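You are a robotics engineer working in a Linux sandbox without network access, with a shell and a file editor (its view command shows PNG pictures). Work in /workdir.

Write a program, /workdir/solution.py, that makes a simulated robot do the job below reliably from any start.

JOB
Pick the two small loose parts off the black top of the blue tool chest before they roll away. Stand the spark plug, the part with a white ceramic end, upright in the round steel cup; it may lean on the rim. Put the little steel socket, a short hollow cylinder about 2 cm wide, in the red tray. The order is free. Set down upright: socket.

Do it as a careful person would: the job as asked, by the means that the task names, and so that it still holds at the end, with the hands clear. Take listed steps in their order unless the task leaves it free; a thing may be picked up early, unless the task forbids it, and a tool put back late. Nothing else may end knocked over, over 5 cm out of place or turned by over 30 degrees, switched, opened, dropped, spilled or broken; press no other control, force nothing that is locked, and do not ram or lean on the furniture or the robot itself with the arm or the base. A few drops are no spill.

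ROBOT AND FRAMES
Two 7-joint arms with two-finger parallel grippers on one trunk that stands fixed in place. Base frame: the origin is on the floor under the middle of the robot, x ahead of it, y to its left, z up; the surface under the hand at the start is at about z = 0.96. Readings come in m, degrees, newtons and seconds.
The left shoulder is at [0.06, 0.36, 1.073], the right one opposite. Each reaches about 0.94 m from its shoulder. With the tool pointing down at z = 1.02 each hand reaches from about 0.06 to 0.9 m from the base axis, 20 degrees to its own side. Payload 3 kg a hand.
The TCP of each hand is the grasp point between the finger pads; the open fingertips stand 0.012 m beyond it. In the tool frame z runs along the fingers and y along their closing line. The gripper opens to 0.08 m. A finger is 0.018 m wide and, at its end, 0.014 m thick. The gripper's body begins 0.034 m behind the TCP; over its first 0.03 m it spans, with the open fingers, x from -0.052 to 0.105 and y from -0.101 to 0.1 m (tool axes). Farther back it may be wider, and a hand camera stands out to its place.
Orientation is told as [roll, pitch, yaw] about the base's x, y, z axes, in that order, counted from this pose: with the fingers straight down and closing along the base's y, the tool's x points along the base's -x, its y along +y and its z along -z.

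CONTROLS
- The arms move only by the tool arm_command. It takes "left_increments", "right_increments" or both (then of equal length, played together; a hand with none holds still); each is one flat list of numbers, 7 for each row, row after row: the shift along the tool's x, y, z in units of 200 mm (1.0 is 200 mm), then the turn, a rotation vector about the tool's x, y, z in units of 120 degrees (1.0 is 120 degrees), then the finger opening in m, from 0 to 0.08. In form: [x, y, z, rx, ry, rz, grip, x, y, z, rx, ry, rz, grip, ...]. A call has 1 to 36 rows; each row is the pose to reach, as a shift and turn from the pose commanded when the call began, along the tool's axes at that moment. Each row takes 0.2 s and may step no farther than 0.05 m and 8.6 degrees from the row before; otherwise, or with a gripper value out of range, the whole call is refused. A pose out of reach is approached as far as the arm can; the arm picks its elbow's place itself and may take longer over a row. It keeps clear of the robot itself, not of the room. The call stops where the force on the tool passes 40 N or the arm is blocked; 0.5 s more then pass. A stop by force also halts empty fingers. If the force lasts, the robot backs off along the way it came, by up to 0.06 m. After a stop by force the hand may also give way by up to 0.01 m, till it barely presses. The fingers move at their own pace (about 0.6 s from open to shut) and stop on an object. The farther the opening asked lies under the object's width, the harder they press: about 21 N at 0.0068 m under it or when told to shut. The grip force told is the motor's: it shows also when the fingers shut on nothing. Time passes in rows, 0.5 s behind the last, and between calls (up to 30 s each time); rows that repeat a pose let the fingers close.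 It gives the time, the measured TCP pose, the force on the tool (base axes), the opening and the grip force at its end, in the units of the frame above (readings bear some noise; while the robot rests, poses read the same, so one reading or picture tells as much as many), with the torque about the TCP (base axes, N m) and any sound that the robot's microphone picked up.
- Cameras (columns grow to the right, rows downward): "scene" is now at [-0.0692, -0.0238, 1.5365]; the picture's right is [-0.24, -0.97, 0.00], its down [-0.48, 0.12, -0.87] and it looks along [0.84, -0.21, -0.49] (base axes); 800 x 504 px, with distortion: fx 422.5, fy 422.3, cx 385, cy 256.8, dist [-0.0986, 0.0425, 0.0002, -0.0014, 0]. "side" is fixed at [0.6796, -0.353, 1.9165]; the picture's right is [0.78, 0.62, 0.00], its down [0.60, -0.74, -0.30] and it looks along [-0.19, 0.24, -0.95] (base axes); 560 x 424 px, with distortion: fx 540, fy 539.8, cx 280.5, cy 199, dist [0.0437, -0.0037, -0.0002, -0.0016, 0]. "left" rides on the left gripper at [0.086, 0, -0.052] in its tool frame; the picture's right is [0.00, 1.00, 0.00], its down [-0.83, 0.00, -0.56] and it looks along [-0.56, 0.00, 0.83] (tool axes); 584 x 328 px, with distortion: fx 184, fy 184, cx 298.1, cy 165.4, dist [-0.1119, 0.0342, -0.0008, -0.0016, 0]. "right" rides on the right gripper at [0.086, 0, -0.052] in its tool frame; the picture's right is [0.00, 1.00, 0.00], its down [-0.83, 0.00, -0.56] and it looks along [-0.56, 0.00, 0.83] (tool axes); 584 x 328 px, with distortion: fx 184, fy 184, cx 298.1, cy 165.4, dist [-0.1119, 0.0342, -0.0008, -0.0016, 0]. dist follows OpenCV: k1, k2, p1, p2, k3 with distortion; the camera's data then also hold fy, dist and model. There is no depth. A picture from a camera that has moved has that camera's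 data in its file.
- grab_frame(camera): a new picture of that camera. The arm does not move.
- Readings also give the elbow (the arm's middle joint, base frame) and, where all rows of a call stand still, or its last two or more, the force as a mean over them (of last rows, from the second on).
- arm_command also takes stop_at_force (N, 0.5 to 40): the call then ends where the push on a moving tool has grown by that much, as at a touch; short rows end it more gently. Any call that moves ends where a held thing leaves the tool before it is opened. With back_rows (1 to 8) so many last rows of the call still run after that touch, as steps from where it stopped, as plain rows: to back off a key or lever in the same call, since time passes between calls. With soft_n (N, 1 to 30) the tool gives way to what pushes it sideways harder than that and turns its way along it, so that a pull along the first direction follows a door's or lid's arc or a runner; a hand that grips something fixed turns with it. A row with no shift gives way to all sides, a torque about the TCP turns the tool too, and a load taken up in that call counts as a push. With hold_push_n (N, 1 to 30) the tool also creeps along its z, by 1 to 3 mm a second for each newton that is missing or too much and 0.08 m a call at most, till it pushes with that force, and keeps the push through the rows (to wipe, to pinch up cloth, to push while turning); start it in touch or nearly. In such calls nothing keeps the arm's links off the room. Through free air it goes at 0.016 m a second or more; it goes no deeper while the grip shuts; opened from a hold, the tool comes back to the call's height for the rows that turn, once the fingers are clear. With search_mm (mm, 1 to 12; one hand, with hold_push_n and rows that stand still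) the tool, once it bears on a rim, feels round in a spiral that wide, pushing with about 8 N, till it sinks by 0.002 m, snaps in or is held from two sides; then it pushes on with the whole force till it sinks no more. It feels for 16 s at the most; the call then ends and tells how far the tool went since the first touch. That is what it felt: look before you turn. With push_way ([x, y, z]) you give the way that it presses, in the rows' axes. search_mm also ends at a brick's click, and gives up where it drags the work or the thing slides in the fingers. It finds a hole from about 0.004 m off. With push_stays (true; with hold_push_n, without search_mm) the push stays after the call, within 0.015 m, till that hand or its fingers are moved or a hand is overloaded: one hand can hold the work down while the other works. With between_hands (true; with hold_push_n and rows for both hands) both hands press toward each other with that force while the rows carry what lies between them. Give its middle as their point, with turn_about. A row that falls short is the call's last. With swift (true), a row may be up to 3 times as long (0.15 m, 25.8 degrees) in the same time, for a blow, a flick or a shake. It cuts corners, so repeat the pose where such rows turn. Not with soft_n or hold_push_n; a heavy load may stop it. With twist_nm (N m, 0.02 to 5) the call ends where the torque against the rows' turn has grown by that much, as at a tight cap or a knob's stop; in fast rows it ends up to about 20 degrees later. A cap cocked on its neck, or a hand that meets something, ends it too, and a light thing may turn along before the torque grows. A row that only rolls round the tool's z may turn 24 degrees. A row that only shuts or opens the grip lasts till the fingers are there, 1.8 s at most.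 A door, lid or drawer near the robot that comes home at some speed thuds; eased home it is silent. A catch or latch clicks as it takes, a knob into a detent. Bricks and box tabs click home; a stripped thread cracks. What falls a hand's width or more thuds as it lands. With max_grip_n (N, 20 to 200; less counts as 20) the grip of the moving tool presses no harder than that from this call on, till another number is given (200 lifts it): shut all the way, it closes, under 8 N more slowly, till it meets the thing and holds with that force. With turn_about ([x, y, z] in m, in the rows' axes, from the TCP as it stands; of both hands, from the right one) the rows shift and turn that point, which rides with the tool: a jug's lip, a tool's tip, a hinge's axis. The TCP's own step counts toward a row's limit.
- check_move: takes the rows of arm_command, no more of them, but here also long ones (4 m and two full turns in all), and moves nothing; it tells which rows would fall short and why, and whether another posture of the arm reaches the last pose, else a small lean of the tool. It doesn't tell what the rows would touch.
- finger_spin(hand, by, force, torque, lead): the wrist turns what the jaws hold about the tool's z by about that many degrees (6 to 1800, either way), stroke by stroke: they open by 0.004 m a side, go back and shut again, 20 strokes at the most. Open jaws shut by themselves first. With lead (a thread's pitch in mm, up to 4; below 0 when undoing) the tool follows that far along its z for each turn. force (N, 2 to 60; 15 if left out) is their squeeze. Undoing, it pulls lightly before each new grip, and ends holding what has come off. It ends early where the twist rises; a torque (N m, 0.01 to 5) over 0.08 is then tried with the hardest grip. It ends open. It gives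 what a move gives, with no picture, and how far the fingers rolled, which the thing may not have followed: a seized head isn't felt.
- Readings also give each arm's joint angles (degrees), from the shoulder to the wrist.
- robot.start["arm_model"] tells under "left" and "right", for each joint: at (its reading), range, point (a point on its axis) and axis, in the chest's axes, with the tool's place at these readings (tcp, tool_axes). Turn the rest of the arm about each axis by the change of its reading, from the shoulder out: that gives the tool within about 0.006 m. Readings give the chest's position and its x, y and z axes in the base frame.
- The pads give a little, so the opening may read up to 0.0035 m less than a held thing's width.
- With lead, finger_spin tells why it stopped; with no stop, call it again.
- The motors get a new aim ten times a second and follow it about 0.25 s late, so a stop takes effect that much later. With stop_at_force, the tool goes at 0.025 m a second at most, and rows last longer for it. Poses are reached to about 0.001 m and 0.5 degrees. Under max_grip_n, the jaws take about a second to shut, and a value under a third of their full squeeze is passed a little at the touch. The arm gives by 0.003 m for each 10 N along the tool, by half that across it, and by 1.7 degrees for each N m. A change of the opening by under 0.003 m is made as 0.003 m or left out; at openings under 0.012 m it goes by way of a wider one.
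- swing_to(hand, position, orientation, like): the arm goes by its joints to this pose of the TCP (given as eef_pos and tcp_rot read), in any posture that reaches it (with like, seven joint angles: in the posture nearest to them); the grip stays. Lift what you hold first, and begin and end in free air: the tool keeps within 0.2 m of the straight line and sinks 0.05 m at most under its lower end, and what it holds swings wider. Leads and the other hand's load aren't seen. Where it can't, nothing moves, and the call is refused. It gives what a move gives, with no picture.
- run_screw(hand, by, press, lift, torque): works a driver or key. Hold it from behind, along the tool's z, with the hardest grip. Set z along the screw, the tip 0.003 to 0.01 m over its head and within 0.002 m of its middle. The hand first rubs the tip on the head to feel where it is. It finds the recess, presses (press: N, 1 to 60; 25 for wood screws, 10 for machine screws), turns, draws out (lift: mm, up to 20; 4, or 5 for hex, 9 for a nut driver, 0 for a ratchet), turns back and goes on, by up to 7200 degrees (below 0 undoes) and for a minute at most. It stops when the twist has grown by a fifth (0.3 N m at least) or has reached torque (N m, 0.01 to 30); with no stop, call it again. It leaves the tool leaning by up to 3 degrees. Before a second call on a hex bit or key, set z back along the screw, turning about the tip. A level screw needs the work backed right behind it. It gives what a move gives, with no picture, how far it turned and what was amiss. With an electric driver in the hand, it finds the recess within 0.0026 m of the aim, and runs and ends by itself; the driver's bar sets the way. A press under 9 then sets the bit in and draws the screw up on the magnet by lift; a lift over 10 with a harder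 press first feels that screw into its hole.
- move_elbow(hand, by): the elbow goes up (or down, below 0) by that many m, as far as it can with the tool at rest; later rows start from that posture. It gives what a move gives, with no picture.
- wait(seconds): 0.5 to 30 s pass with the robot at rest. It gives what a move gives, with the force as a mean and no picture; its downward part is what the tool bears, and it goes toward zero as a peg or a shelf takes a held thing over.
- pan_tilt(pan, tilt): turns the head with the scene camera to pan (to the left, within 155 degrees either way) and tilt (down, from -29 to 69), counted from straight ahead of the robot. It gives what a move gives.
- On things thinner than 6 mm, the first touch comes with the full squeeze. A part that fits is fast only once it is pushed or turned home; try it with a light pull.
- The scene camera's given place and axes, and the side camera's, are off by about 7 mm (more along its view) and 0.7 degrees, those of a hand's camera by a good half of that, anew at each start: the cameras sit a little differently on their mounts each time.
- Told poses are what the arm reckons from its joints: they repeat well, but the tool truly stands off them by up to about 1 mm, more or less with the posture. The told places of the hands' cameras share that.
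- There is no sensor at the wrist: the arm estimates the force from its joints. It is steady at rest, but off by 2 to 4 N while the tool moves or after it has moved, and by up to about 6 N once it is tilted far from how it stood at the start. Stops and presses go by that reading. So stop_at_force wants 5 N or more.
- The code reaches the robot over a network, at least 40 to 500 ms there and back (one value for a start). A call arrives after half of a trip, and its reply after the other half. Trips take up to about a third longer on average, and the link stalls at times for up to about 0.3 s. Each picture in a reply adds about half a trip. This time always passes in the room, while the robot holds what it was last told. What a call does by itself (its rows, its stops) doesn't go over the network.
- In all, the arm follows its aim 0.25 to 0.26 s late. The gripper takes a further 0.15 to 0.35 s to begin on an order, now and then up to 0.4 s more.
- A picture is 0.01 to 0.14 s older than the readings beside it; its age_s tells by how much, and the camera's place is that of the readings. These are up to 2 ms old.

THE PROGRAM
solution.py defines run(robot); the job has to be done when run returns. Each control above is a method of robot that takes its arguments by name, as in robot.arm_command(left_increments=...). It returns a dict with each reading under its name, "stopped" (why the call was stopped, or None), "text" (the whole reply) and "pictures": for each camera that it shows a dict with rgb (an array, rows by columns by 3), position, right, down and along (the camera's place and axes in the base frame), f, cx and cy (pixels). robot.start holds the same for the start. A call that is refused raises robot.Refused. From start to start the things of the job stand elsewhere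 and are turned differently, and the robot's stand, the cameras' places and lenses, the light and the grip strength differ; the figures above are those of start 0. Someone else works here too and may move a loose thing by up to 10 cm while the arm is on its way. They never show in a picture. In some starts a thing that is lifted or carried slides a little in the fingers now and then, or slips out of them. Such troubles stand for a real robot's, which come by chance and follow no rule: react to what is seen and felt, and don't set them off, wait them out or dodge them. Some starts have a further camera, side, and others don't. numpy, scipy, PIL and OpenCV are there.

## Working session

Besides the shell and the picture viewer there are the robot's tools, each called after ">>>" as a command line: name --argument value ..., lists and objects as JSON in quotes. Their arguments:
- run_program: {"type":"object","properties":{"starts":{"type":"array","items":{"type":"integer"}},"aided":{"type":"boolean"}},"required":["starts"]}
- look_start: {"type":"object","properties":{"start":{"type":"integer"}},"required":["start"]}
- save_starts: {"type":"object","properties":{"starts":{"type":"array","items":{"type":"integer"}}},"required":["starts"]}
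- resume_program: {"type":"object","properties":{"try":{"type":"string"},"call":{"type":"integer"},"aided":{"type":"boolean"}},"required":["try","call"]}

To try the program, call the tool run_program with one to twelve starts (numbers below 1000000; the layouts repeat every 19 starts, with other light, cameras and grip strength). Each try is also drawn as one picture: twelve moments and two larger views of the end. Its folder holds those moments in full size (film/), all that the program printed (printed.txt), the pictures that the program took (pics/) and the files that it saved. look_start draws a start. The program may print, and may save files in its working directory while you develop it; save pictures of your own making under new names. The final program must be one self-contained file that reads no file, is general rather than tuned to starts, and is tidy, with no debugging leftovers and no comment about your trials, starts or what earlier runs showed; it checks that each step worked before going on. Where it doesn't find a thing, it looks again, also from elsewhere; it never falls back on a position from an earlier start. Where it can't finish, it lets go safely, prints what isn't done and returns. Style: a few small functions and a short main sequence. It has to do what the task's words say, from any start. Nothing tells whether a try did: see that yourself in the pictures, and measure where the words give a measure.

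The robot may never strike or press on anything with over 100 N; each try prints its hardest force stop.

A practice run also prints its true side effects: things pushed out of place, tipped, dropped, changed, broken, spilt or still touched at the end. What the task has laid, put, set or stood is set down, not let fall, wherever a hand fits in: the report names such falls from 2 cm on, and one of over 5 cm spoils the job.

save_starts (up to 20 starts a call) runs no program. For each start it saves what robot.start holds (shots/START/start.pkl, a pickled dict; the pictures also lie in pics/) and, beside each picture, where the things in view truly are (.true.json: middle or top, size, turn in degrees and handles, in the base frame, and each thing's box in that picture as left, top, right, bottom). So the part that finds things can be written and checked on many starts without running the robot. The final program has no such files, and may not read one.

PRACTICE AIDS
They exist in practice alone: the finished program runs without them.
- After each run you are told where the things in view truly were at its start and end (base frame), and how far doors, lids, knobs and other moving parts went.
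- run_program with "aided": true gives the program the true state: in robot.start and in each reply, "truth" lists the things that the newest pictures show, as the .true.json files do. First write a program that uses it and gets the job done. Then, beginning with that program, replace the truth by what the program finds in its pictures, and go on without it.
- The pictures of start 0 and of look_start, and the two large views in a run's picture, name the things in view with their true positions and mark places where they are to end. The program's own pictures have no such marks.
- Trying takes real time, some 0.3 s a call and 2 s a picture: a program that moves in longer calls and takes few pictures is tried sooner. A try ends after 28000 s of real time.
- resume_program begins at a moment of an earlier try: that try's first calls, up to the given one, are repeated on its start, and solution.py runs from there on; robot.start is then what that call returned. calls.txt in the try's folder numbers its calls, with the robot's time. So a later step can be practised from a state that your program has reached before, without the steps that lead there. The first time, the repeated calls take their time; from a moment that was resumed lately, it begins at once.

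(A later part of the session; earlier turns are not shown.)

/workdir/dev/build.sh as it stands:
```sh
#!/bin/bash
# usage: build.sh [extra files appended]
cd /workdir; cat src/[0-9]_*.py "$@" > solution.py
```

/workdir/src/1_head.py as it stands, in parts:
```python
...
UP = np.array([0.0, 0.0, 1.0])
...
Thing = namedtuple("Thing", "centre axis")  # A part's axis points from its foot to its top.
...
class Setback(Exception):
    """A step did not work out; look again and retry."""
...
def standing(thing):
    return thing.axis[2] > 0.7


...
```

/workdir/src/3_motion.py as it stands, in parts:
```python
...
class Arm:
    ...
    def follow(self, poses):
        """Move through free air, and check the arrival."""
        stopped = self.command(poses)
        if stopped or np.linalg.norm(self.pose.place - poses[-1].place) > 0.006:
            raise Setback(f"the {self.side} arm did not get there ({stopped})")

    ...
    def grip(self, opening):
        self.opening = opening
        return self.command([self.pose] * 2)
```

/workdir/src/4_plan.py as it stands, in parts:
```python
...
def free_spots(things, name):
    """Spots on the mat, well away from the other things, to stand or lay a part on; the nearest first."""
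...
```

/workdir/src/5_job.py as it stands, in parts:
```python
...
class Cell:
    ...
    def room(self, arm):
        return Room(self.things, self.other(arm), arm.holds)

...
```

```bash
def match(views, pattern, centre, reach, step, turns, in_front):
    """The share of a pattern's pairs that fit where it fits best, that place, and the turn."""
    rim = int(np.linalg.norm(pattern.pairs, axis=2).max() / step) + 2
    places, image = from_above(views, pattern.layer, centre, np.add(reach, rim * step), step, in_front)
    places = places[rim:-rim, rim:-rim]
    rows, columns = places.shape[:2]
    scores = np.zeros((len(turns), rows, columns), np.float32)
    for score, angle in zip(scores, turns):
        for (a, b), (c, d) in np.int32(np.rint(np.array(pattern.pairs) @ turn(UP, angle)[:2, :2].T / step)) + rim:
            vote = np.tanh((image[a:a + rows, b:b + columns] - image[c:c + rows, d:d + columns]) / pattern.contrast)
            score += cv2.patchNaNs(vote, 0) / len(pattern.pairs)
    best = np.unravel_index(scores.argmax(), scores.shape)
    weights = np.exp((scores - scores[best]) / 0.02) * (np.linalg.norm(places - places[best[1:]], axis=2) < 0.015)
    weights *= (np.abs(np.subtract(turns, turns[best[0]])) < 16)[:, None, None]
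    place = np.average(places, axis=(0, 1), weights=weights.sum(axis=0))
    return float(scores[best]), place, np.average(turns, weights=weights.sum(axis=(1, 2)))


def find(views, look, centre, reach, floor=MAT, in_front=()):
    """How well, and where, a pattern is seen within some reach of a place."""
    pattern = PATTERNS[look]
    centre = at_height(centre, floor + pattern.height)
    _, centre, angle = match(views, pattern, centre, reach, pattern.step, pattern.turns, in_front)
    turns = angle + np.linspace(-1, 1, 9) * np.diff(pattern.turns)[0] if len(pattern.turns) > 1 else [0]
    score, centre, angle = match(views, pattern, centre, 3 * pattern.step, pattern.step / 4, turns, in_front)
    return score, Thing(centre, heading(angle))


def locate(views, things, name, centre, reach):
    """A thing as it is seen within some reach of a place; None if it isn't seen there."""
    if name not in HOME:
        score, thing = find(views, name, centre, reach)
        return thing if score > PATTERNS[name].least else None
    in_front = [outline(n, things[n]) for n in ("cup", "plug") if n != name and n in things and len(views) > 1]
    best, sighting = 0, None
    for look in ("lying plug",) if name == "plug" else ("lying socket", "standing socket"):
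        score, thing = find(views, look, centre, reach, MAT, in_front)
        floor = floor_at(things, thing.centre)
        if floor > MAT:
            score, thing = find(views, look, thing.centre, 0.008, floor, in_front)
        score = (score - PATTERNS[look].least) / (1 - PATTERNS[look].least)
        if score > best:
            spot = Thing(at_height(thing.centre, floor), thing.axis if "lying" in look else UP)
            best, sighting = score, resting_on(name, spot)
    return sighting


def confirm(view, things, name):
    """A thing as a picture shows it, if that is about where and as it is thought to be; else None."""
    thing = things[name]
    look = name if name not in HOME else ("lying " if lying(thing) else "standing ") + name
    reach = 0.06 if look in ("tray", "lying plug") else 0.012
    leeway = 0.03 if look == "tray" else 0.015
    least = PATTERNS[look].least * (0.62 if look == "cup" else 0.75)  # The cup is as grey as the wall behind it.
    score, seen = find([view], look, thing.centre, reach, floor_at(things, thing.centre) if name in HOME else MAT)
    if score < least or flat_distance(seen.centre, thing.centre) > leeway:
        return None
    return Thing(at_height(seen.centre, thing.centre[2]), seen.axis if lying(thing) else thing.axis)


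def plug_standing(views, things):
    """The plug, if its ceramic shows at the height of the cup's rim about where it is thought to stand; else None."""
    score, seen = find(views, "standing plug", things["plug"].centre, 0.014)
    if score < PATTERNS["standing plug"].least:
        return None
    return resting_on("plug", Thing(at_height(seen.centre, floor_at(things, seen.centre)), UP))


def hole_share(view, socket):
    """How dark a standing socket's top is where its six-sided mouth is open, but its foot's square hole is not."""
    circle = np.array([heading(a) for a in range(0, 360, 10)])
    rings = socket.centre + UP * LENGTH["socket"] / 2 + np.multiply.outer((0.003, 0.0056, 0.008), circle)
    hole, doubtful, wall = np.exp(view.sample("white", rings)[0]).mean(axis=1)
    return (wall - doubtful) / (wall - hole)


def step_ratio(view, socket):
    """How much plainer the step round a lying socket's body is on the supposed foot's side than on the top's."""
    towards = view.place - socket.centre
    face = unit(towards - socket.axis * (towards @ socket.axis)) * RADIUS["socket"]
    around = np.array([turn(socket.axis, a) @ face for a in range(-55, 56, 10)])
    along = np.linspace(-0.01, 0.01, 81)
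    white = view.sample("white", socket.centre + around[:, None] + along[:, None] * socket.axis)[0]
    slope = cv2.filter2D(white, -1, np.repeat([[-1.0, 0.0, 1.0]], (4, 3, 4), axis=1))
    steps = np.quantile(np.abs(2 * slope - np.roll(slope, 10, axis=1) - np.roll(slope, -10, axis=1)), 0.4, axis=0)
    return steps[np.abs(along + 0.0047) < 0.0018].max() / steps[np.abs(along - 0.0047) < 0.0018].max()


def ends_mistaken(view, socket):
    """Whether what is taken for the socket's top is its foot."""
    return step_ratio(view, socket) < 0.9 if lying(socket) else hole_share(view, socket) < 0.45
E
cat > src/3_motion.py <<'E'


# ---------------------------------------------------------------- clearance

# Balls (x, y, z, radius) in the tool frame that fill a hand: its body, the bulge on it, its camera and the wrist.
HAND_BALLS = np.array(
    [(x, y, -0.044, 0.01) for x in (-0.014, 0, 0.014) for y in np.linspace(-0.092, 0.092, 19)]
    + [(x, y, z, 0.02) for x in (-0.013, 0.013) for y in np.linspace(-0.084, 0.084, 9) for z in (-0.062, -0.085, -0.11)]
    + [(-0.038, y, z, 0.015) for y in (-0.03, -0.015, 0, 0.015, 0.03) for z in (-0.058, -0.075)]
    + [(0.093, 0, -0.063, 0.019), (0.072, 0, -0.08, 0.012), (0.052, 0, -0.094, 0.012)]
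    + [(0, 0, z, 0.05) for z in (-0.13, -0.16, -0.19, -0.22, -0.245)])
IDLE_HAND = np.array([(0, 0, -0.05, 0.115), (0, 0, -0.12, 0.115), (0, 0, -0.2, 0.08)])


def finger_balls(opening):
    return np.array([(x, side * (opening / 2 + y), z, 0.003)
                     for z in np.arange(0.009, -0.034, -0.006) for x in (-0.007, 0, 0.007) for side in (-1, 1)
                     for y in np.linspace(0.003, 0.011 + (0.009 - z) / 3.3, 3)])


def held_balls(name, held):
    return np.array([(*(held.centre + held.axis * s * (LENGTH[name] - RADIUS[name])), RADIUS[name])
                     for s in np.linspace(-0.5, 0.5, 9)])


def grip_width(name, held):
    return LENGTH[name] if abs(held.axis[1]) > 0.7 else GRIP_WIDTH[name]


def balls_at(poses, balls):
    return np.vstack([np.c_[pose.place + balls[:, :3] @ pose.axes.T, balls[:, 3]] for pose in poses])


class Room:
    """The walls, the mat, the idle arm and the things that are in the way."""

    def __init__(self, things, idle_arm, ignore=None):
        self.chest = things["chest"]
        self.tree = cKDTree(np.vstack([outline(n, t) for n, t in things.items() if n != ignore]))
        self.idle = np.vstack([idle_arm.link_balls(idle_arm.joints), balls_at([idle_arm.pose], IDLE_HAND)])

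    def gap(self, balls):
        """The least free distance round some balls."""
        centres, radii = balls[:, :3], balls[:, 3]
        offset = centres - self.chest.centre
        free = [CHEST_SIZE[0] / 2 - offset @ self.chest.axis,
                CHEST_SIZE[1] / 2 + RIGHT_WALL_GAP + offset @ np.cross(UP, self.chest.axis),
                self.tree.query(centres, distance_upper_bound=radii.max() + 0.03)[0],
                (cdist(centres, self.idle[:, :3]) - self.idle[:, 3]).min(axis=1) - 0.03]
        return (np.min(free, axis=0) - radii).min()

    def hand_gap(self, poses, tips):
        """The same for the hand. The fingers and the mat are known best, so less room counts for more there."""
        hand = balls_at(poses, HAND_BALLS)
        return min(self.gap(hand), 2 * self.gap(balls_at(poses, tips)), 2 * (hand[:, 2] - hand[:, 3] - MAT).min())


# ---------------------------------------------------------------- arms

def as_vector(pose):
    """Place, swing of the fingers from straight down, and yaw about them."""
    normal = np.cross(-UP, pose.axes[:, 2])
    swing = normal * np.arctan2(np.linalg.norm(normal), -pose.axes[2, 2]) / max(np.linalg.norm(normal), 1e-9)
    twist = Rotation.from_rotvec(-swing).as_matrix() @ pose.axes @ TOOL_DOWN
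    return np.r_[pose.place, swing[:2], np.arctan2(twist[1, 0], twist[0, 0])]


def between(start, end, step, long_way=False):
    """Poses from start to end, each within one row of the last."""
    a, b = as_vector(start), as_vector(end)
    yaw = (b[5] - a[5] + np.pi) % (2 * np.pi) - np.pi
    b[5] = a[5] + yaw - long_way * np.sign(yaw) * 2 * np.pi
    turning = np.linalg.norm(b[3:5] - a[3:5]) + abs(b[5] - a[5])
    count = int(max(np.linalg.norm(b[:3] - a[:3]) / step, turning / np.radians(7.5))) + 1
    v = np.linspace(a, b, count + 1)[1:]
    turns = Rotation.from_rotvec(np.c_[v[:, 3:5], np.zeros(count)]) * Rotation.from_rotvec(np.outer(v[:, 5], UP))
    return [Pose(place, axes @ TOOL_DOWN) for place, axes in zip(v[:, :3], turns.as_matrix())]


class Arm:
    """One arm: its readings, a model to rehearse moves with, and its commands."""

    def __init__(self, robot, side):
        self.robot, self.side, self.sign = robot, side, 1 if side == "left" else -1
        self.opening, self.holds, self.held, self.camera_errors = 0.08, None, None, []
        model = robot.start["arm_model"][side]
        origin, axes = robot.start["chest position"], np.array(robot.start["chest axes"])
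        self.zero, self.limits = np.radians(model["at"]), np.radians(model["range"])
        self.points = origin + np.array(model["point"]) @ axes
        self.axes = np.array([unit(axis) for axis in model["axis"] @ axes])
        self.skews = np.array([np.cross(np.eye(3), axis) for axis in self.axes])
        self.tool = Pose(origin + np.array(model["tcp"]) @ axes, (np.array(model["tool_axes"]) @ axes).T)
        self.read(robot.start)

    def read(self, reply):
        turned = Rotation.from_euler("xyz", reply[self.side + "_tcp_rot"], degrees=True).as_matrix()
        self.pose = Pose(np.array(reply[self.side + "_eef_pos"]), turned @ TOOL_DOWN)
        self.joints = np.radians(reply[self.side + "_joint angles"])
        self.gap = reply[self.side + "_finger_gap"]

    def forward(self, joints):
        """The tool's pose, and a point on and the direction of each joint's axis."""
        change = (joints - self.zero)[:, None, None]
        turns = np.eye(3) + np.sin(change) * self.skews + (1 - np.cos(change)) * (self.skews @ self.skews)
        total, shift, points, axes = np.eye(3), np.zeros(3), [], []
        for point, axis, joint_turn in zip(self.points, self.axes, turns):
            points.append(total @ point + shift)
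            axes.append(total @ axis)
            total = total @ joint_turn
            shift = points[-1] - total @ point
        return Pose(total @ self.tool.place + shift, total @ self.tool.axes), np.array(points), np.array(axes)

    def link_balls(self, joints):
        """Balls in the room that fill the elbow, the forearm and the wrist."""
        _, points, axes = self.forward(joints)
        elbow, wrist = points[3], points[4]
        return np.array([(*(elbow + axes[3] * s), 0.07) for s in (-0.06, 0, 0.06)]
                        + [(*(elbow + (wrist - elbow) * s), 0.07) for s in (0.3, 0.5)]
                        + [(*(wrist + (elbow - wrist) * s + axes[5] * t), 0.055)
                           for s in (0, 0.25) for t in (-0.075, 0, 0.075)])

    def slack(self, joints):
        """Degrees to spare before a joint nears its limit, or the elbow or wrist gets too straight."""
        to_limit = np.degrees(np.min([joints - self.limits[:, 0], self.limits[:, 1] - joints]))
        return min(to_limit - 9, np.degrees(joints[3]) - 37, np.degrees(joints[5]) - 20)

    def solve(self, joints, goal):
        """The nearest joint angles that put the tool at a pose; None if there are none."""
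        for _ in range(7):
            pose, points, axes = self.forward(joints)
            skew = goal.axes @ pose.axes.T
            error = np.r_[goal.place - pose.place, (skew - skew.T)[[2, 0, 1], [1, 2, 0]] / 2]
            if np.linalg.norm(error) < 0.0005:
                return joints
            jacobian = np.hstack([np.cross(axes, pose.place - points), axes]).T
            joints = joints + jacobian.T @ np.linalg.solve(jacobian @ jacobian.T + 1e-5 * np.eye(6), error)
        return None

    def track(self, joints, poses):
        """The joint angles along some poses; None if one is out of easy reach."""
        way, least = [], min(0, self.slack(joints) - 2)
        for goal in poses:
            joints = self.solve(joints, goal)
            if joints is None or self.slack(joints) < least:
                return None
            way.append(joints)
        return way

    def tips(self):
        """Balls in the tool frame that fill the fingers and what they hold."""
        if self.holds:
            return np.vstack([finger_balls(self.gap), held_balls(self.holds, self.held)])
        return finger_balls(self.opening)

    def carried(self, pose):
        return Thing(pose.place + pose.axes @ self.held.centre, pose.axes @ self.held.axis)

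    def command(self, poses, **options):
        """Play poses as rows, and check that what is held stays; tells why the arm was stopped, if it was."""
        for first in range(0, len(poses), 36):
            place, axes = self.pose
            rows = [np.r_[axes.T @ (pose.place - place) / 0.2,
                          Rotation.from_matrix(axes.T @ pose.axes).as_rotvec(degrees=True) / 120, self.opening]
                    for pose in poses[first:first + 36]]
            reply = self.robot.arm_command(**{self.side + "_increments": np.ravel(rows).tolist()}, **options)
            self.read(reply)
            if self.holds and self.gap < grip_width(self.holds, self.held) - 0.007:
                lost, self.holds = self.holds, None
                raise Setback(f"the {lost} is not in the fingers")
            if reply["stopped"]:
                return reply["stopped"]
        return None

    def follow(self, poses):
        """Move through free air, and check the arrival."""
        stopped = self.command(poses)
        if stopped or np.linalg.norm(self.pose.place - poses[-1].place) > 0.006:
            raise Setback(f"the {self.side} arm did not get there ({stopped})")

    def lower(self, pose, beyond=0.0):
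        """Go slowly down to a pose, or a little beyond, but no farther than a touch; tells how far short it ended.

        The force reading is rough, so an early touch counts only if it comes again at the same height."""
        for _ in range(4):
            height = self.pose.place[2]
            self.command(between(self.pose, raised(pose, -beyond), 0.003), stop_at_force=6)
            if self.pose.place[2] < pose.place[2] + 0.002 or self.pose.place[2] > height - 0.002:
                break
        return self.pose.place[2] - pose.place[2]

    def grip(self, opening):
        self.opening = opening
        return self.command([self.pose] * 2)
E
cat > src/4_plan.py <<'E'


# ---------------------------------------------------------------- planning

HOVER, MARGINS = 0.075, (0.012, 0.005)
YAWS = sorted(range(-165, 195, 15), key=abs)
Pick = namedtuple("Pick", "arm room margin grasp opening held rows joints")


def rehearse(arm, room, joints, stops, tips, margin):
    """Rows through some stops that keep clear of everything, and the last joint angles; or None."""
    rows = []
    for start, end in zip(stops, stops[1:]):
        for long_way in (False, True) if np.trace(start.axes.T @ end.axes) < 1.5 else (False,):
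            leg = between(start, end, 0.03, long_way)
            way = arm.track(joints, leg)
            if (way and room.gap(np.vstack([arm.link_balls(angles) for angles in way])) > margin
                    and room.hand_gap(between(start, end, 0.008, long_way), tips) > margin):
                break
        else:
            return None
        rows, joints = rows + leg + [end] * (len(leg) > 1), way[-1]
    return rows, joints


def route(arm, room, joints, start, goal, tips, margin, hover=HOVER):
    """Rows up, across and to `hover` over a goal, and the joint angles at the goal; or None."""
    if room.hand_gap([goal], tips) < margin:
        return None
    over, no_tips = raised(goal, hover), HAND_BALLS[:1]  # Going straight up, the fingers leave the way they came.
    leaving = min(margin, room.hand_gap([start], no_tips) - 0.002)
    for height, extra in ((0.09, 0), (0.13, 0.04), (0.17, 0.08), (0, 0)):
        lifted = raised(start, max(0, MAT + height - start.place[2]))
        up = rehearse(arm, room, joints, [start, lifted], no_tips, leaving)
        across = up and rehearse(arm, room, up[1], [lifted, raised(over, extra), over], tips, margin)
        down = across and rehearse(arm, room, across[1], [over, goal], tips, margin)
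        if down:
            return up[0] + across[0], down[1]
    return None


def grasps(name, thing, to_stand):
    """Ways to take a part, the best first. To stand a lying one up, the hand leans over its top end."""
    reach = LENGTH[name] / 2 - min(0.014, LENGTH[name] / 4)
    if not lying(thing):
        pitches = (0, -10, -20, 10, -30) if standing(thing) else (-25, -30, -20)
        return [Pose(thing.centre + UP * reach, tool_axes(yaw, pitch)) for pitch in pitches for yaw in YAWS]
    if to_stand:
        ways = product([0], (45, 40, 35, 30, 25), [reach - 0.002 * (name == "socket")], [0])
    elif name == "socket":
        ways = product((0, 22, -22), (0, -15, 15, -30), (0, 0.006, -0.006, 0.01, -0.01), (0, 180, 90, -90))
    else:
        ways = product((0, 22, -22), (0, -15, 15, -30), (0.012, -0.025, 0.025), (0, 180))
    poses = []
    for skew, pitch, shift, side in ways:
        axes = tool_axes(bearing(thing.axis) + side + skew, pitch)
        height = 0.0015 + 0.012 * abs(axes[2, 2]) + 0.009 * abs(axes[2, 0]) - RADIUS[name]
        poses.append(Pose(thing.centre + heading(bearing(thing.axis) + side % 180) * shift + UP * height, axes))
    return poses


def span(name, thing, grasp):
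    """How far the fingers have to be open to pass a part."""
    across, along, _ = ((outline(name, thing) - grasp.place) @ grasp.axes).T
    return 2 * np.abs(along[np.abs(across) < 0.014]).max()


def in_tool(pose, thing):
    """Where a part lies in the fingers once they have closed on it."""
    middle, axis = np.array([1.0, 0.0, 1.0]), thing.axis @ pose.axes
    squared_up = unit(axis * (middle if abs(axis[1]) < 0.7 else 1 - middle))
    return Thing((thing.centre - pose.place) @ pose.axes * middle, squared_up)


def resting_poses(name, held, spots):
    """Poses that rest a held part on one of some spots, at most so aslant that it settles as wanted."""
    def slant(pitch):
        lean = np.arccos(np.clip((tool_axes(0, pitch) @ held.axis)[2], -1, 1))
        return round(abs(np.degrees(lean - np.arccos(spots[0].axis[2]))))

    pitches = [pitch for pitch in range(-55, 50, 5) if slant(pitch) <= MOST_SLANT[name]]
    for pitch, spot in product(sorted(pitches, key=lambda pitch: (slant(pitch), abs(pitch))), spots):
        axis = tool_axes(0, pitch) @ held.axis
        height = LENGTH[name] / 2 * abs(axis[2]) + RADIUS[name] * np.linalg.norm(axis[:2])
        for yaw in YAWS if standing(spot) else [bearing(spot.axis) - bearing(axis)]:
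            yield Pose(spot.centre + UP * height - tool_axes(yaw, pitch) @ held.centre, tool_axes(yaw, pitch))


def home_spots(things, name):
    """Where on the floor of the cup or the tray a part is to stand."""
    holder = things[HOME[name]]
    return [Thing(at_height(holder.centre + holder.axis * shift, MAT + FLOOR), UP)
            for shift in ((0,) if name == "plug" else (0, 0.025, -0.025))]


def free_spots(things, name):
    """Spots on the mat, well away from the other things, to stand or lay a part on; the nearest first."""
    thing = things[name]
    others = cKDTree(np.vstack([outline(n, t) for n, t in things.items() if n != name])[:, :2])
    grid = [over_mat(things["chest"], x, y) for x in np.arange(-0.16, 0.11, 0.04) for y in np.arange(-0.24, 0.25, 0.04)]
    places = [place for place in grid if others.query(place[:2])[0] > 0.045 + LENGTH[name] / 2]
    axes = [UP] if standing(thing) else [heading(yaw) for yaw in (0, 45, -45, 90, -90, 135, -135, 180)]
    return sorted((Thing(place, axis) for place in places for axis in axes),
                  key=lambda spot: flat_distance(spot.centre, thing.centre) - 0.03 * spot.axis @ thing.axis)


def plan_carry(arm, room, joints, start, name, held, spots, margins=MARGINS):
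    """The first resting pose that a held part can be brought to, and the rows to just over it; or None."""
    tips = np.vstack([finger_balls(grip_width(name, held) + 0.008), held_balls(name, held)])
    for margin in margins:
        for goal in resting_poses(name, held, spots):
            way = route(arm, room, joints, start, goal, tips, margin)
            if way:
                return goal, way[0]
    return None


def arm_picks(arm, room, name, thing, to_stand, margin):
    """The ways in which an arm can get at a part, with nothing else between its fingers."""
    for grasp in grasps(name, thing, to_stand):
        held, opening = in_tool(grasp, thing), span(name, thing, grasp) + 2 * margin
        tips = np.vstack([finger_balls(opening), finger_balls(grip_width(name, held))])
        way = route(arm, room, arm.joints, arm.pose, grasp, tips, margin)
        if way:
            yield Pick(arm, room, margin, grasp, opening, held, *way)


def picks(arms, things, name, to_stand, margins=MARGINS):
    """The best few ways for each arm to take a part; those with more room, and of the nearer arm, first."""
    nearest = sorted(arms, key=lambda arm: flat_distance(arm.points[0], things[name].centre))
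    for margin, (arm, idle) in product(margins, (nearest, nearest[::-1])):
        yield from islice(arm_picks(arm, Room(things, idle, name), name, things[name], to_stand, margin), 5)


def first_leading_to(spots, name, some_picks):
    for pick in some_picks:
        if plan_carry(pick.arm, pick.room, pick.joints, pick.grasp, name, pick.held, spots, [pick.margin]):
            return pick
    return None


def plan_move(arms, things, name):
    """A pick and the spots it leads to: home, or else a place on the mat, best one from which the way home is open."""
    def home_pick(thing, margins):
        return first_leading_to(homes, name, picks(arms, {**things, name: thing}, name, True, margins))

    homes, spots = home_spots(things, name), free_spots(things, name)
    pick = home_pick(things[name], MARGINS)
    if pick:
        return pick, homes
    any_picks = list(picks(arms, things, name, standing(things[name])))
    leading_home = (spot for spot in spots[:120] if home_pick(resting_on(name, spot), MARGINS[:1]))
    midmost = sorted(spots, key=lambda spot: flat_distance(spot.centre, things["chest"].centre))
    for spot in chain(islice(leading_home, 8), midmost[:16]) if any_picks else ():
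        pick = first_leading_to([spot], name, any_picks)
        if pick:
            return pick, [spot]
    raise Setback(f"there is no safe way to take the {name}")
E
cat > src/5_job.py <<'E'


# ---------------------------------------------------------------- looking round

REST_PLACES, REST_HEIGHT = ((0.45, 0.39), (0.52, 0.36), (0.58, 0.3)), 1.28
REST_JOINTS = [0, -29, 0, 116, 0, 92, 0]
SURVEY_YAWS = (0, 50, -50)
# The camera's height over a place, how far short of it it stays, and the hand's pitch; the steepest view first.
STEEP_VIEWS = ((0.1, 0.025, 0), (0.11, 0.055, -15), (0.11, 0.09, -25), (0.11, 0.115, -30), (0.1, 0.14, -35))


class Cell:
    """The two arms, and what is known of the things on the chest."""

    def __init__(self, robot):
        self.robot, self.arms = robot, [Arm(robot, "left"), Arm(robot, "right")]
        self.things, self.missed, self.handled, self.checked = {}, {}, set(), set()

    def holder(self, name):
        return next((arm for arm in self.arms if arm.holds == name), None)

    def other(self, arm):
        return self.arms[arm is self.arms[0]]

    def room(self, arm):
        return Room(self.things, self.other(arm), arm.holds)

    def move(self, arm, poses):
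        """Go to the first of some poses that can be reached safely; tells whether there was one."""
        room = self.room(arm)
        for margin, pose in product(MARGINS, poses):
            way = route(arm, room, arm.joints, arm.pose, pose, arm.tips(), margin, hover=0)
            if way:
                arm.follow(way[0])
                return True
        return False

    def park(self, arm):
        """Take a hand out of the way, a loaded one no farther than the mat reaches; tells whether it got there."""
        places = [np.array([x, arm.sign * y, REST_HEIGHT]) for x, y in REST_PLACES]
        if arm.holds:
            places = [over_mat(self.things["chest"], ahead, arm.sign * 0.2, 0.14) for ahead in (-0.08, 0)]
        parked = self.move(arm, [Pose(place, tool_axes(yaw)) for yaw in (0, 60, -60) for place in places])
        if parked and not arm.holds and abs(arm.joints[2]) > np.radians(10):  # The elbow has drifted sideways.
            arm.read(self.robot.swing_to(hand=arm.side, position=places[0].tolist(), orientation=[0, 0, 0],
                                         like=REST_JOINTS))
        return parked

    def shoot(self, arm):
        return self.robot.grab_frame(camera=arm.side)["pictures"][arm.side], arm.pose

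    def view(self, arm, picture, pose):
        in_front = hand_bodies(pose, arm.gap) + ([outline(arm.holds, arm.carried(pose))] if arm.holds else [])
        return View(picture, pose.axes @ np.median(arm.camera_errors or [np.zeros(3)], axis=0), in_front)

    def note(self, name, thing):
        """Keep a sighting. A lying socket's ends look alike, so its top stays where it was thought to be."""
        if name == "socket" and lying(thing):
            before = self.things.get(name)
            top = before.axis if before and lying(before) else heading(0)
            thing = Thing(thing.centre, thing.axis * np.copysign(1, thing.axis @ top))
        self.things[name] = thing
        return thing

    def at_home(self, name):
        thing = self.things.get(name)
        return bool(thing) and standing(thing) and lies_in(HOME[name], self.things, thing.centre)


def find_chest(cell):
    """Find the chest roughly, in front of the robot, in the first pictures or else by turning the head."""
    def head_pictures(pan):
        cell.robot.pan_tilt(pan=pan, tilt=35)
        return cell.robot.grab_frame(camera="scene")["pictures"]

    for pictures in chain([cell.robot.start["pictures"]], map(head_pictures, (-15, 15, -40))):
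        chest = locate([View(picture) for picture in pictures.values()], {}, "chest", np.array([0.65, -0.1]), 0.3)
        if chest:
            return chest
    raise Setback("the tool chest is not in sight")


def tour(cell, arm, yaw):
    """Pictures of one half of the chest's top, from a hand that passes over it."""
    shots = []
    if not arm.holds:
        arm.opening = 0.08
    for ahead, height, pitch in ((-0.16, 0.16, 0), (-0.04, 0.16, 0), (0.08, 0.16, 0), (0.17, 0.2, -25)):
        places = [over_mat(cell.things["chest"], ahead - back, arm.sign * 0.16, height) for back in (0, 0.04)]
        if cell.move(arm, [Pose(place, tool_axes(yaw, pitch)) for place in places]):
            shots.append(cell.shoot(arm))
            if not (arm.holds or yaw or pitch):
                arm.camera_errors.append(camera_error(*shots[-1], arm.gap))
    cell.park(arm)
    return [cell.view(arm, *shot) for shot in shots]


def upright_plug(views, things, last_look):
    """Where to seek a plug that doesn't lie on the mat: on the spot where it was stood, or else in the cup."""
    stood = "plug" in things and standing(things["plug"])
    seen = stood and plug_standing(views, things)
    if not seen and (stood or last_look) and "cup" in things:
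        return resting_on("plug", home_spots(things, "plug")[0])
    return seen


def survey(cell):
    """Find everything on the chest anew; what isn't seen is looked for from other sides."""
    things = cell.things
    things["chest"] = things.get("chest") or find_chest(cell)
    for arm in cell.arms[::-1]:
        cell.park(arm)
    wanted = [name for name in ("tray", "block", "cup", "plug", "socket") if not cell.holder(name)]
    for yaw in SURVEY_YAWS:
        views = [view for arm in cell.arms for view in tour(cell, arm, yaw)]
        if not views:
            continue
        things["chest"] = locate(views, {}, "chest", things["chest"].centre, 0.03) or things["chest"]
        for name in list(wanted):
            thing = locate(views, things, name, things["chest"].centre, np.divide(CHEST_SIZE, 2) - 0.012)
            if name == "plug" and not thing:
                thing = upright_plug(views, things, last_look=yaw == SURVEY_YAWS[-1])
            if thing:
                cell.note(name, thing)
                wanted.remove(name)
        if set(wanted) <= {"block"}:
            return
    for name in wanted:
        things.pop(name, None)


def look_at(cell, arm, name):
    """Check from where the hand is that a thing is still in its place, and tell how it lies there."""
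    before = cell.things[name]
    thing = confirm(cell.view(arm, *cell.shoot(arm)), cell.things, name)
    if thing:
        return thing
    if name in cell.missed and flat_distance(cell.missed[name], before.centre) < 0.005:
        return before  # A survey has found it in this place again, so it is only hard to see from here.
    cell.missed[name] = before.centre
    raise Setback(f"the {name} is not where it was")


def view_from_above(cell, place):
    """A close picture of a place from as nearly straight above as a hand can get."""
    poses = [Pose(place + UP * up - heading(yaw) * short - tool_axes(yaw, pitch) @ HAND_CAMERA, tool_axes(yaw, pitch))
             for up, short, pitch in STEEP_VIEWS for yaw in YAWS]
    for arm in sorted(cell.arms, key=lambda arm: np.linalg.norm(arm.pose.place - place)):
        view = cell.move(arm, poses) and cell.view(arm, *cell.shoot(arm))
        cell.park(arm)
        if view:
            return view
    raise Setback("no hand can look there")


def inspect(cell, name):
    """See how a part rests and which end of it is which; tells whether it stands where it should."""
    things, before = cell.things, cell.things[name]
    cell.checked.discard(name)
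    view = view_from_above(cell, before.centre + UP * LENGTH[name] / 2)
    if name == "plug" and standing(before):
        thing = plug_standing([view], things)
    else:
        thing = locate([view], things, name, before.centre, 0.03)
    if not thing:
        del things[name]
        raise Setback(f"the {name} is not where it was put")
    thing = cell.note(name, thing)
    if name == "socket" and ends_mistaken(view, thing):
        things[name] = Thing(thing.centre, -thing.axis)
    if not cell.at_home(name):
        return False
    if not confirm(view, things, HOME[name]):
        raise Setback(f"the {HOME[name]} is not where it was")
    cell.checked.add(name)
    return True


# ---------------------------------------------------------------- the job

def reach_down(arm, name, pose):
    if arm.lower(pose) > 0.004:
        raise Setback(f"the hand met something beside the {name}")


def approach(cell, name):
    """Bring open fingers to just over a part, looking twice on the way; the plan, or None if it is out of date."""
    pick, spots = plan_move(cell.arms, cell.things, name)
    arm, planned = pick.arm, cell.things[name]
    if cell.other(arm).pose.place[2] < 1.2 and cell.park(cell.other(arm)):
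        return None
    arm.opening = pick.opening
    arm.follow(pick.rows)
    thing = cell.note(name, look_at(cell, arm, name))
    if flat_distance(thing.centre, planned.centre) > 0.005 or thing.axis @ planned.axis < 0.99:
        return None
    grasp = Pose(pick.grasp.place + thing.centre - planned.centre, pick.grasp.axes)
    reach_down(arm, name, raised(grasp, max(0.025, 0.06 - UP @ grasp.axes @ HAND_CAMERA)))
    closer = look_at(cell, arm, name)
    if abs((closer.centre - thing.centre) @ grasp.axes[:, 1]) > 0.004:
        cell.note(name, closer)
        return None
    return pick._replace(grasp=grasp), spots


def pick_up(cell, name):
    """Take a part; tells with which arm, and the spots that it can go to next."""
    plan = next(filter(None, (approach(cell, name) for _ in range(5))), None)
    if not plan:
        raise Setback(f"the {name} does not lie still")
    pick, spots = plan
    arm = pick.arm
    cell.handled.add(name)
    reach_down(arm, name, pick.grasp)
    arm.holds, arm.held = name, pick.held
    if arm.grip(0.0) or arm.gap > span(name, cell.things[name], pick.grasp) + 0.003:
        arm.holds = None
        arm.grip(pick.opening)
        raise Setback(f"the fingers closed on more than the {name}")
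    return arm, spots


def set_down(cell, arm, wanted):
    """Bring a held part to one of the wanted spots, or else to a free one, lower it till it touches, and let go."""
    name, room = arm.holds, cell.room(arm)
    for spots in [wanted] + [[spot] for spot in free_spots(cell.things, name)[:80]]:
        plan = spots and plan_carry(arm, room, arm.joints, arm.pose, name, arm.held, spots)
        if plan:
            break
    else:
        raise Setback(f"there is no safe way to put the {name} down")
    goal, rows = plan
    arm.follow(rows)
    if lies_in(HOME[name], cell.things, spots[0].centre):
        look_at(cell, arm, HOME[name])
    if arm.lower(goal, beyond=0.008) > 0.02:
        raise Setback(f"the {name} met something on the way down")
    centre, arm.holds = arm.carried(arm.pose).centre, None
    cell.things[name] = resting_on(name, Thing(at_height(centre, spots[0].centre[2]), spots[0].axis))
    arm.grip(grip_width(name, arm.held) + 0.01)
    arm.follow(between(arm.pose, raised(goal, HOVER), 0.015))


def bring_home(cell, name):
    """Move a part, by way of the mat where one grasp won't do, till it is seen to stand where it should."""
    if not (name in cell.things and HOME[name] in cell.things):
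        raise Setback(f"the {name} or the {HOME[name]} is not in sight")
    if cell.holder(name):
        set_down(cell, cell.holder(name), home_spots(cell.things, name))
    for _ in range(6):
        if (name in cell.handled or cell.at_home(name)) and inspect(cell, name):
            return
        set_down(cell, *pick_up(cell, name))
    raise Setback(f"the {name} does not stay in the {HOME[name]}")


def give_up(cell):
    """Rest on the mat what is still held, clear the hands, and tell what isn't done."""
    for arm in cell.arms if "chest" in cell.things else ():
        for _ in range(3):
            with suppress(Setback, cell.robot.Refused):
                if arm.holds:
                    set_down(cell, arm, [])
        with suppress(Setback, cell.robot.Refused):
            cell.park(arm)
    for name in HOME:
        if not (cell.at_home(name) and name in cell.checked):
            print(f"Not done: the {name} was not seen to stand in the {HOME[name]}.")


def run(robot):
    cell, order = Cell(robot), ["socket", "plug"]
    for _ in range(12):
        try:
            survey(cell)
            for name in order:
                bring_home(cell, name)
            if inspect(cell, order[0]):
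                print("The plug stands in the cup and the socket in the tray.")
                return
        except (Setback, robot.Refused) as trouble:
            print("Looking again:", trouble)
            order = sorted(order[::-1], key=lambda name: not cell.holder(name))
    give_up(cell)
E
sed -i 's/plan_drop/plan_carry/' dev/offline.py dev/t6.py
dev/build.sh; awk 'length>120{print FILENAME": "FNR": "length}' solution.py; wc -l solution.py; python -m pyflakes solution.py 2>&1 | head; python - <<'E'
import ast,re
s=open('/workdir/solution.py').read(); t=ast.parse(s)
names=[n.name for n in ast.walk(t) if isinstance(n,(ast.FunctionDef,ast.ClassDef))]+[x.id for n in t.body if isinstance(n,ast.Assign) for g in n.targets for x in ast.walk(g) if isinstance(x,ast.Name)]+[a.asname or a.name for n in t.body if isinstance(n,(ast.Import,ast.ImportFrom)) for a in n.names]
print('used once:',[n for n in names if len(re.findall(r'\b'+n+r'\b',s))<2])
E
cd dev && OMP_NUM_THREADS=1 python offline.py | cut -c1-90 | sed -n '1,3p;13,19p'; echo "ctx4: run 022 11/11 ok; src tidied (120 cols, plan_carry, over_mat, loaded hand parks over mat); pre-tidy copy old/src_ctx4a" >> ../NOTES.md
```

```text
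976 solution.py
python3.13: No module named pyflakes
used once: []
0 socket r y0 t10 o28 -> y0 t10 0.4s | plug r y0 t30 o41 -> y-15 t55 0.1s
1 socket l y0 t0 o42 -> y0 t0 0.0s | plug r y0 t0 o27 -> RELAY y-45 t15 1.6s
2 socket r y-30 t10 o28 -> y0 t10 0.6s | plug r y0 t35 o27 -> y60 t55 0.3s
12 socket r y0 t0 o42 -> y0 t0 0.0s | plug r y0 t0 o41 -> RELAY y45 t0 5.8s
13 socket l y0 t0 o42 -> y0 t0 0.0s | plug r y22 t0 o52 -> RELAY y-45 t10 1.5s
14 socket r y0 t0 o42 -> y0 t0 0.0s | plug r y0 t35 o41 -> y-30 t55 0.1s
15 socket l y0 t0 o42 -> y0 t0 0.0s | plug r y0 t35 o41 -> y90 t55 0.5s
16 socket r y0 t0 o42 -> y0 t0 0.0s | plug r y0 t0 o41 -> RELAY y45 t0 5.6s
17 socket r y0 t0 o42 -> y15 t5 2.7s | plug r y0 t0 o27 -> RELAY y-45 t15 3.1s
18 socket l y0 t0 o42 -> y0 t0 0.0s | plug r y0 t15 o27 -> RELAY y-45 t0 2.6s
```

```bash
cd /workdir && cat > dev/sc_loaded.py <<'E'


plain_confirm, FAILED = confirm, set()
def confirm(view, things, name):
    if name in ("tray", "cup") and name not in FAILED:
        FAILED.add(name); return None
    return plain_confirm(view, things, name)
plain_locate = locate
def locate(views, things, name, centre, reach):
    if name == "chest" and "first" not in FAILED:
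        FAILED.add("first"); return None
    return plain_locate(views, things, name, centre, reach)
E
cat > dev/sc_standmat.py <<'E'


plain_set_down, ONCE = set_down, []
def set_down(cell, arm, spots):
    if arm.holds == "plug" and standing(spots[0]) and not ONCE:
        ONCE.append(1)
        spots = [Thing(s.centre, UP) for s in free_spots({**cell.things, "plug": Thing(cell.things["cup"].centre, UP)}, "plug")[:6]]
        for s in spots:
            if plan_carry(arm, cell.room(arm), arm.joints, arm.pose, "plug", arm.held, [s]): break
        plain_set_down(cell, arm, [s])
        return
    plain_set_down(cell, arm, spots)
E
cat > dev/sc_plugdrop.py <<'E'


plain_set_down, ONCE = set_down, []
def set_down(cell, arm, spots):
    if arm.holds == "plug" and standing(spots[0]) and not ONCE:
        ONCE.append(1)
        goal, rows = plan_carry(arm, cell.room(arm), arm.joints, arm.pose, "plug", arm.held, spots)
        arm.follow(rows[:len(rows) // 2]); arm.grip(0.03); arm.grip(0.0)
    plain_set_down(cell, arm, spots)
E
cat > dev/sc_giveup.py <<'E'


plain_look_at = look_at
def look_at(cell, arm, name):
    if name == "cup": raise Setback("test")
    return plain_look_at(cell, arm, name)
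plain_survey, COUNT = survey, []
def survey(cell):
    COUNT.append(1)
    if len(COUNT) > 1: raise Setback("t")
    plain_survey(cell)
E
dev/build.sh dev/spy.py dev/sc_loaded.py
```

```text
(no output)
```

>>> run_program --starts '[60,61,71]' --aided true

```text
start 60: the program ran to its end; ended at 244 s after 127 calls; force stops 0; side effects: none; picture: runs/023_start60/film.png
truly, at the start (base frame, m): spark plug middle [0.669, -0.3, 0.969], turned 90.0 degrees; steel cup middle [0.499, -0.151, 0.99], turned 174.0 degrees; three-eighths drive socket middle [0.738, 0.101, 0.974], turned -33.0 degrees; red tray middle [0.615, -0.087, 0.971], turned 81.0 degrees; sanding block middle [0.808, -0.07, 0.971], turned 90.0 degrees; top tool chest drawer middle [0.569, -0.1, 0.872], slid to 0.0 (shut 0.0, open 0.375)
truly, at the end (base frame, m): spark plug middle [0.496, -0.149, 1.005], turned 79.0 degrees; steel cup middle [0.499, -0.151, 0.99], turned 174.0 degrees; three-eighths drive socket middle [0.615, -0.091, 0.978], turned -35.0 degrees; red tray middle [0.615, -0.087, 0.971], turned 81.0 degrees
truly, parts that move: top tool chest drawer slides from 0 (shut) to 375 (open) mm: 0 at the start, 0 to 0 on the way, 0 at the end; second tool chest drawer slides from 0 (shut) to 375 (open) mm: 0 at the start, 0 to 0 on the way, 0 at the end; third tool chest drawer slides from 0 (shut) to 375 (open) mm: 0 at the start, 0 to 0 on the way, 0 at the end; fourth tool chest drawer slides from 0 (shut) to 375 (open) mm: 0 at the start, 0 to 0 on the way, 0 at the end
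Looking again: the socket is not where it was
Looking again: the cup is not where it was
Looking again: the tray is not where it was
The plug stands in the cup and the socket in the tray.

start 61: the program ran to its end; ended at 212 s after 102 calls; force stops 0; side effects: none; picture: runs/023_start61/film.png
truly, at the start (base frame, m): spark plug middle [0.669, -0.3, 0.969], turned 90.0 degrees; steel cup middle [0.619, -0.182, 0.99], turned 55.0 degrees; three-eighths drive socket middle [0.509, -0.241, 0.974], turned 39.0 degrees; red tray middle [0.646, 0.145, 0.971], turned -144.0 degrees; sanding block middle [0.808, -0.07, 0.971], turned 90.0 degrees; top tool chest drawer middle [0.569, -0.1, 0.872], slid to 0.0 (shut 0.0, open 0.375)
truly, at the end (base frame, m): spark plug middle [0.618, -0.184, 1.005], turned 155.0 degrees; steel cup middle [0.619, -0.182, 0.99], turned 55.0 degrees; three-eighths drive socket middle [0.646, 0.146, 0.978], turned 41.0 degrees; red tray middle [0.646, 0.146, 0.971], turned -144.0 degrees
truly, parts that move: top tool chest drawer slides from 0 (shut) to 375 (open) mm: 0 at the start, 0 to 0 on the way, 0 at the end; second tool chest drawer slides from 0 (shut) to 375 (open) mm: 0 at the start, 0 to 0 on the way, 0 at the end; third tool chest drawer slides from 0 (shut) to 375 (open) mm: 0 at the start, 0 to 0 on the way, 0 at the end; fourth tool chest drawer slides from 0 (shut) to 375 (open) mm: 0 at the start, 0 to 0 on the way, 0 at the end
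Looking again: the tray is not where it was
Looking again: the cup is not where it was
The plug stands in the cup and the socket in the tray.

start 71: the program ran to its end; ended at 210 s after 102 calls; force stops 0; side effects: none; picture: runs/023_start71/film.png
truly, at the start (base frame, m): spark plug middle [0.669, -0.35, 0.969], turned 90.0 degrees; steel cup middle [0.815, -0.23, 0.99], turned -43.0 degrees; three-eighths drive socket middle [0.525, -0.066, 0.974], turned 134.0 degrees; red tray middle [0.528, 0.114, 0.971], turned 3.0 degrees
truly, at the end (base frame, m): spark plug middle [0.812, -0.228, 1.005], turned 79.0 degrees; steel cup middle [0.815, -0.23, 0.99], turned -43.0 degrees; three-eighths drive socket middle [0.529, 0.115, 0.978], turned 120.0 degrees; red tray middle [0.528, 0.114, 0.971], turned 3.0 degrees; cam bearing cap middle [0.43, 0.58, 0.891], turned 75.0 degrees; cam bearing cap middle [0.485, 0.58, 0.891], turned 89.0 degrees; cam bearing cap middle [0.54, 0.58, 0.891], turned 103.0 degrees
truly, parts that move: top tool chest drawer slides from 0 (shut) to 375 (open) mm: 0 at the start, 0 to 0 on the way, 0 at the end; second tool chest drawer slides from 0 (shut) to 375 (open) mm: 0 at the start, 0 to 0 on the way, 0 at the end; third tool chest drawer slides from 0 (shut) to 375 (open) mm: 0 at the start, 0 to 0 on the way, 0 at the end; fourth tool chest drawer slides from 0 (shut) to 375 (open) mm: 0 at the start, 0 to 0 on the way, 0 at the end
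Looking again: the tray is not where it was
Looking again: the cup is not where it was
The plug stands in the cup and the socket in the tray.
```

```bash
cd /workdir && grep -m2 -E "pan_tilt|scene" runs/023_start60/spy.txt | cut -c1-60; head -2 runs/023_start60/find.txt; dev/build.sh dev/spy.py dev/sc_standmat.py
```

```text
1 1.4 pan_tilt right 0 [0.4855, -0.3659, 1.308] [0.0, 0.0, 0
2 grab_frame scene
2 1v chest r0.30 0.70 [0.657, -0.091] -1 
23 8v chest r0.03 0.82 [0.664, -0.103] 0 
```

>>> run_program --starts '[64,67]' --aided true

```text
start 64: the program ran to its end; ended at 273 s after 129 calls; force stops 0; side effects: none; picture: runs/024_start64/film.png
truly, at the start (base frame, m): spark plug middle [0.669, -0.35, 0.969], turned 90.0 degrees; steel cup middle [0.648, -0.22, 0.99], turned 90.0 degrees; three-eighths drive socket middle [0.64, -0.288, 0.974], turned 5.0 degrees; red tray middle [0.589, -0.042, 0.971], turned -86.0 degrees; top tool chest drawer middle [0.569, -0.15, 0.872], slid to 0.0 (shut 0.0, open 0.375)
truly, at the end (base frame, m): spark plug middle [0.651, -0.221, 1.005], turned 157.0 degrees; steel cup middle [0.648, -0.22, 0.99], turned 90.0 degrees; three-eighths drive socket middle [0.586, -0.046, 0.978], turned -150.0 degrees; red tray middle [0.589, -0.042, 0.971], turned -86.0 degrees; cam bearing cap middle [0.43, 0.58, 0.891], turned 75.0 degrees; cam bearing cap middle [0.485, 0.58, 0.891], turned 89.0 degrees; cam bearing cap middle [0.54, 0.58, 0.891], turned 103.0 degrees
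truly, parts that move: top tool chest drawer slides from 0 (shut) to 375 (open) mm: 0 at the start, 0 to 0 on the way, 0 at the end; second tool chest drawer slides from 0 (shut) to 375 (open) mm: 0 at the start, 0 to 0 on the way, 0 at the end; third tool chest drawer slides from 0 (shut) to 375 (open) mm: 0 at the start, 0 to 0 on the way, 0 at the end; fourth tool chest drawer slides from 0 (shut) to 375 (open) mm: 0 at the start, 0 to 0 on the way, 0 at the end
Looking again: the socket is not in the fingers
Looking again: the socket is not in the fingers
The plug stands in the cup and the socket in the tray.

start 67: the program ran to its end; ended at 163 s after 64 calls; force stops 0; side effects: none; picture: runs/024_start67/film.png
truly, at the start (base frame, m): spark plug middle [0.669, -0.3, 0.969], turned 90.0 degrees; steel cup middle [0.809, -0.188, 0.99], turned 107.0 degrees; three-eighths drive socket middle [0.709, -0.002, 0.974], turned -27.0 degrees; red tray middle [0.645, 0.148, 0.971], turned 109.0 degrees
truly, at the end (base frame, m): spark plug middle [0.807, -0.188, 1.005], turned 154.0 degrees; steel cup middle [0.809, -0.188, 0.99], turned 107.0 degrees; three-eighths drive socket middle [0.646, 0.15, 0.978], turned -26.0 degrees; red tray middle [0.646, 0.148, 0.971], turned 109.0 degrees
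truly, parts that move: top tool chest drawer slides from 0 (shut) to 375 (open) mm: 0 at the start, 0 to 0 on the way, 0 at the end; second tool chest drawer slides from 0 (shut) to 375 (open) mm: 0 at the start, 0 to 0 on the way, 0 at the end; third tool chest drawer slides from 0 (shut) to 375 (open) mm: 0 at the start, 0 to 0 on the way, 0 at the end; fourth tool chest drawer slides from 0 (shut) to 375 (open) mm: 0 at the start, 0 to 0 on the way, 0 at the end
The plug stands in the cup and the socket in the tray.
```

```bash
cd /workdir && grep -hE "inspect plug|plan_move plug" runs/024_start6[47]/log.txt | cut -c1-130; dev/build.sh dev/spy.py dev/sc_plugdrop.py
```

```text
48 88.0 plan_move plug right at [0.696, -0.35, 0.976] open 0.041 yaw 1 tilt 30 to [0.647, -0.22, 0.964] [0.0, 0.0, 1.0] cpu 0.4
61 125.3 inspect plug [0.745, -0.313, 1.001] [0.0, 0.0, 1.0] true [0.746, -0.312, 1.001] tilt 0; cpu 0.1
61 125.3 plan_move plug right at [0.745, -0.313, 1.028] open 0.041 yaw 0 tilt 0 to [0.647, -0.22, 0.964] [0.0, 0.0, 1.0] cpu 0.0
76 156.7 inspect plug [0.653, -0.221, 1.005] [0.0, 0.0, 1.0] true [0.651, -0.221, 1.005] tilt 0; cpu 0.1
126 264.3 inspect plug [0.653, -0.221, 1.005] [0.0, 0.0, 1.0] true [0.651, -0.221, 1.005] tilt 0; cpu 0.1
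34 77.0 plan_move plug right at [0.694, -0.3, 0.976] open 0.041 yaw 0 tilt 30 to [0.807, -0.188, 0.964] [0.0, 0.0, 1.0] cpu 0.2
47 115.1 inspect plug [0.703, -0.263, 1.001] [0.0, 0.0, 1.0] true [0.703, -0.263, 1.001] tilt 0; cpu 0.1
47 115.1 plan_move plug right at [0.703, -0.263, 1.028] open 0.041 yaw 0 tilt 0 to [0.807, -0.188, 0.964] [0.0, 0.0, 1.0] cpu 0.1
61 154.1 inspect plug [0.802, -0.187, 1.005] [0.0, 0.0, 1.0] true [0.807, -0.188, 1.005] tilt 0; cpu 0.3
```

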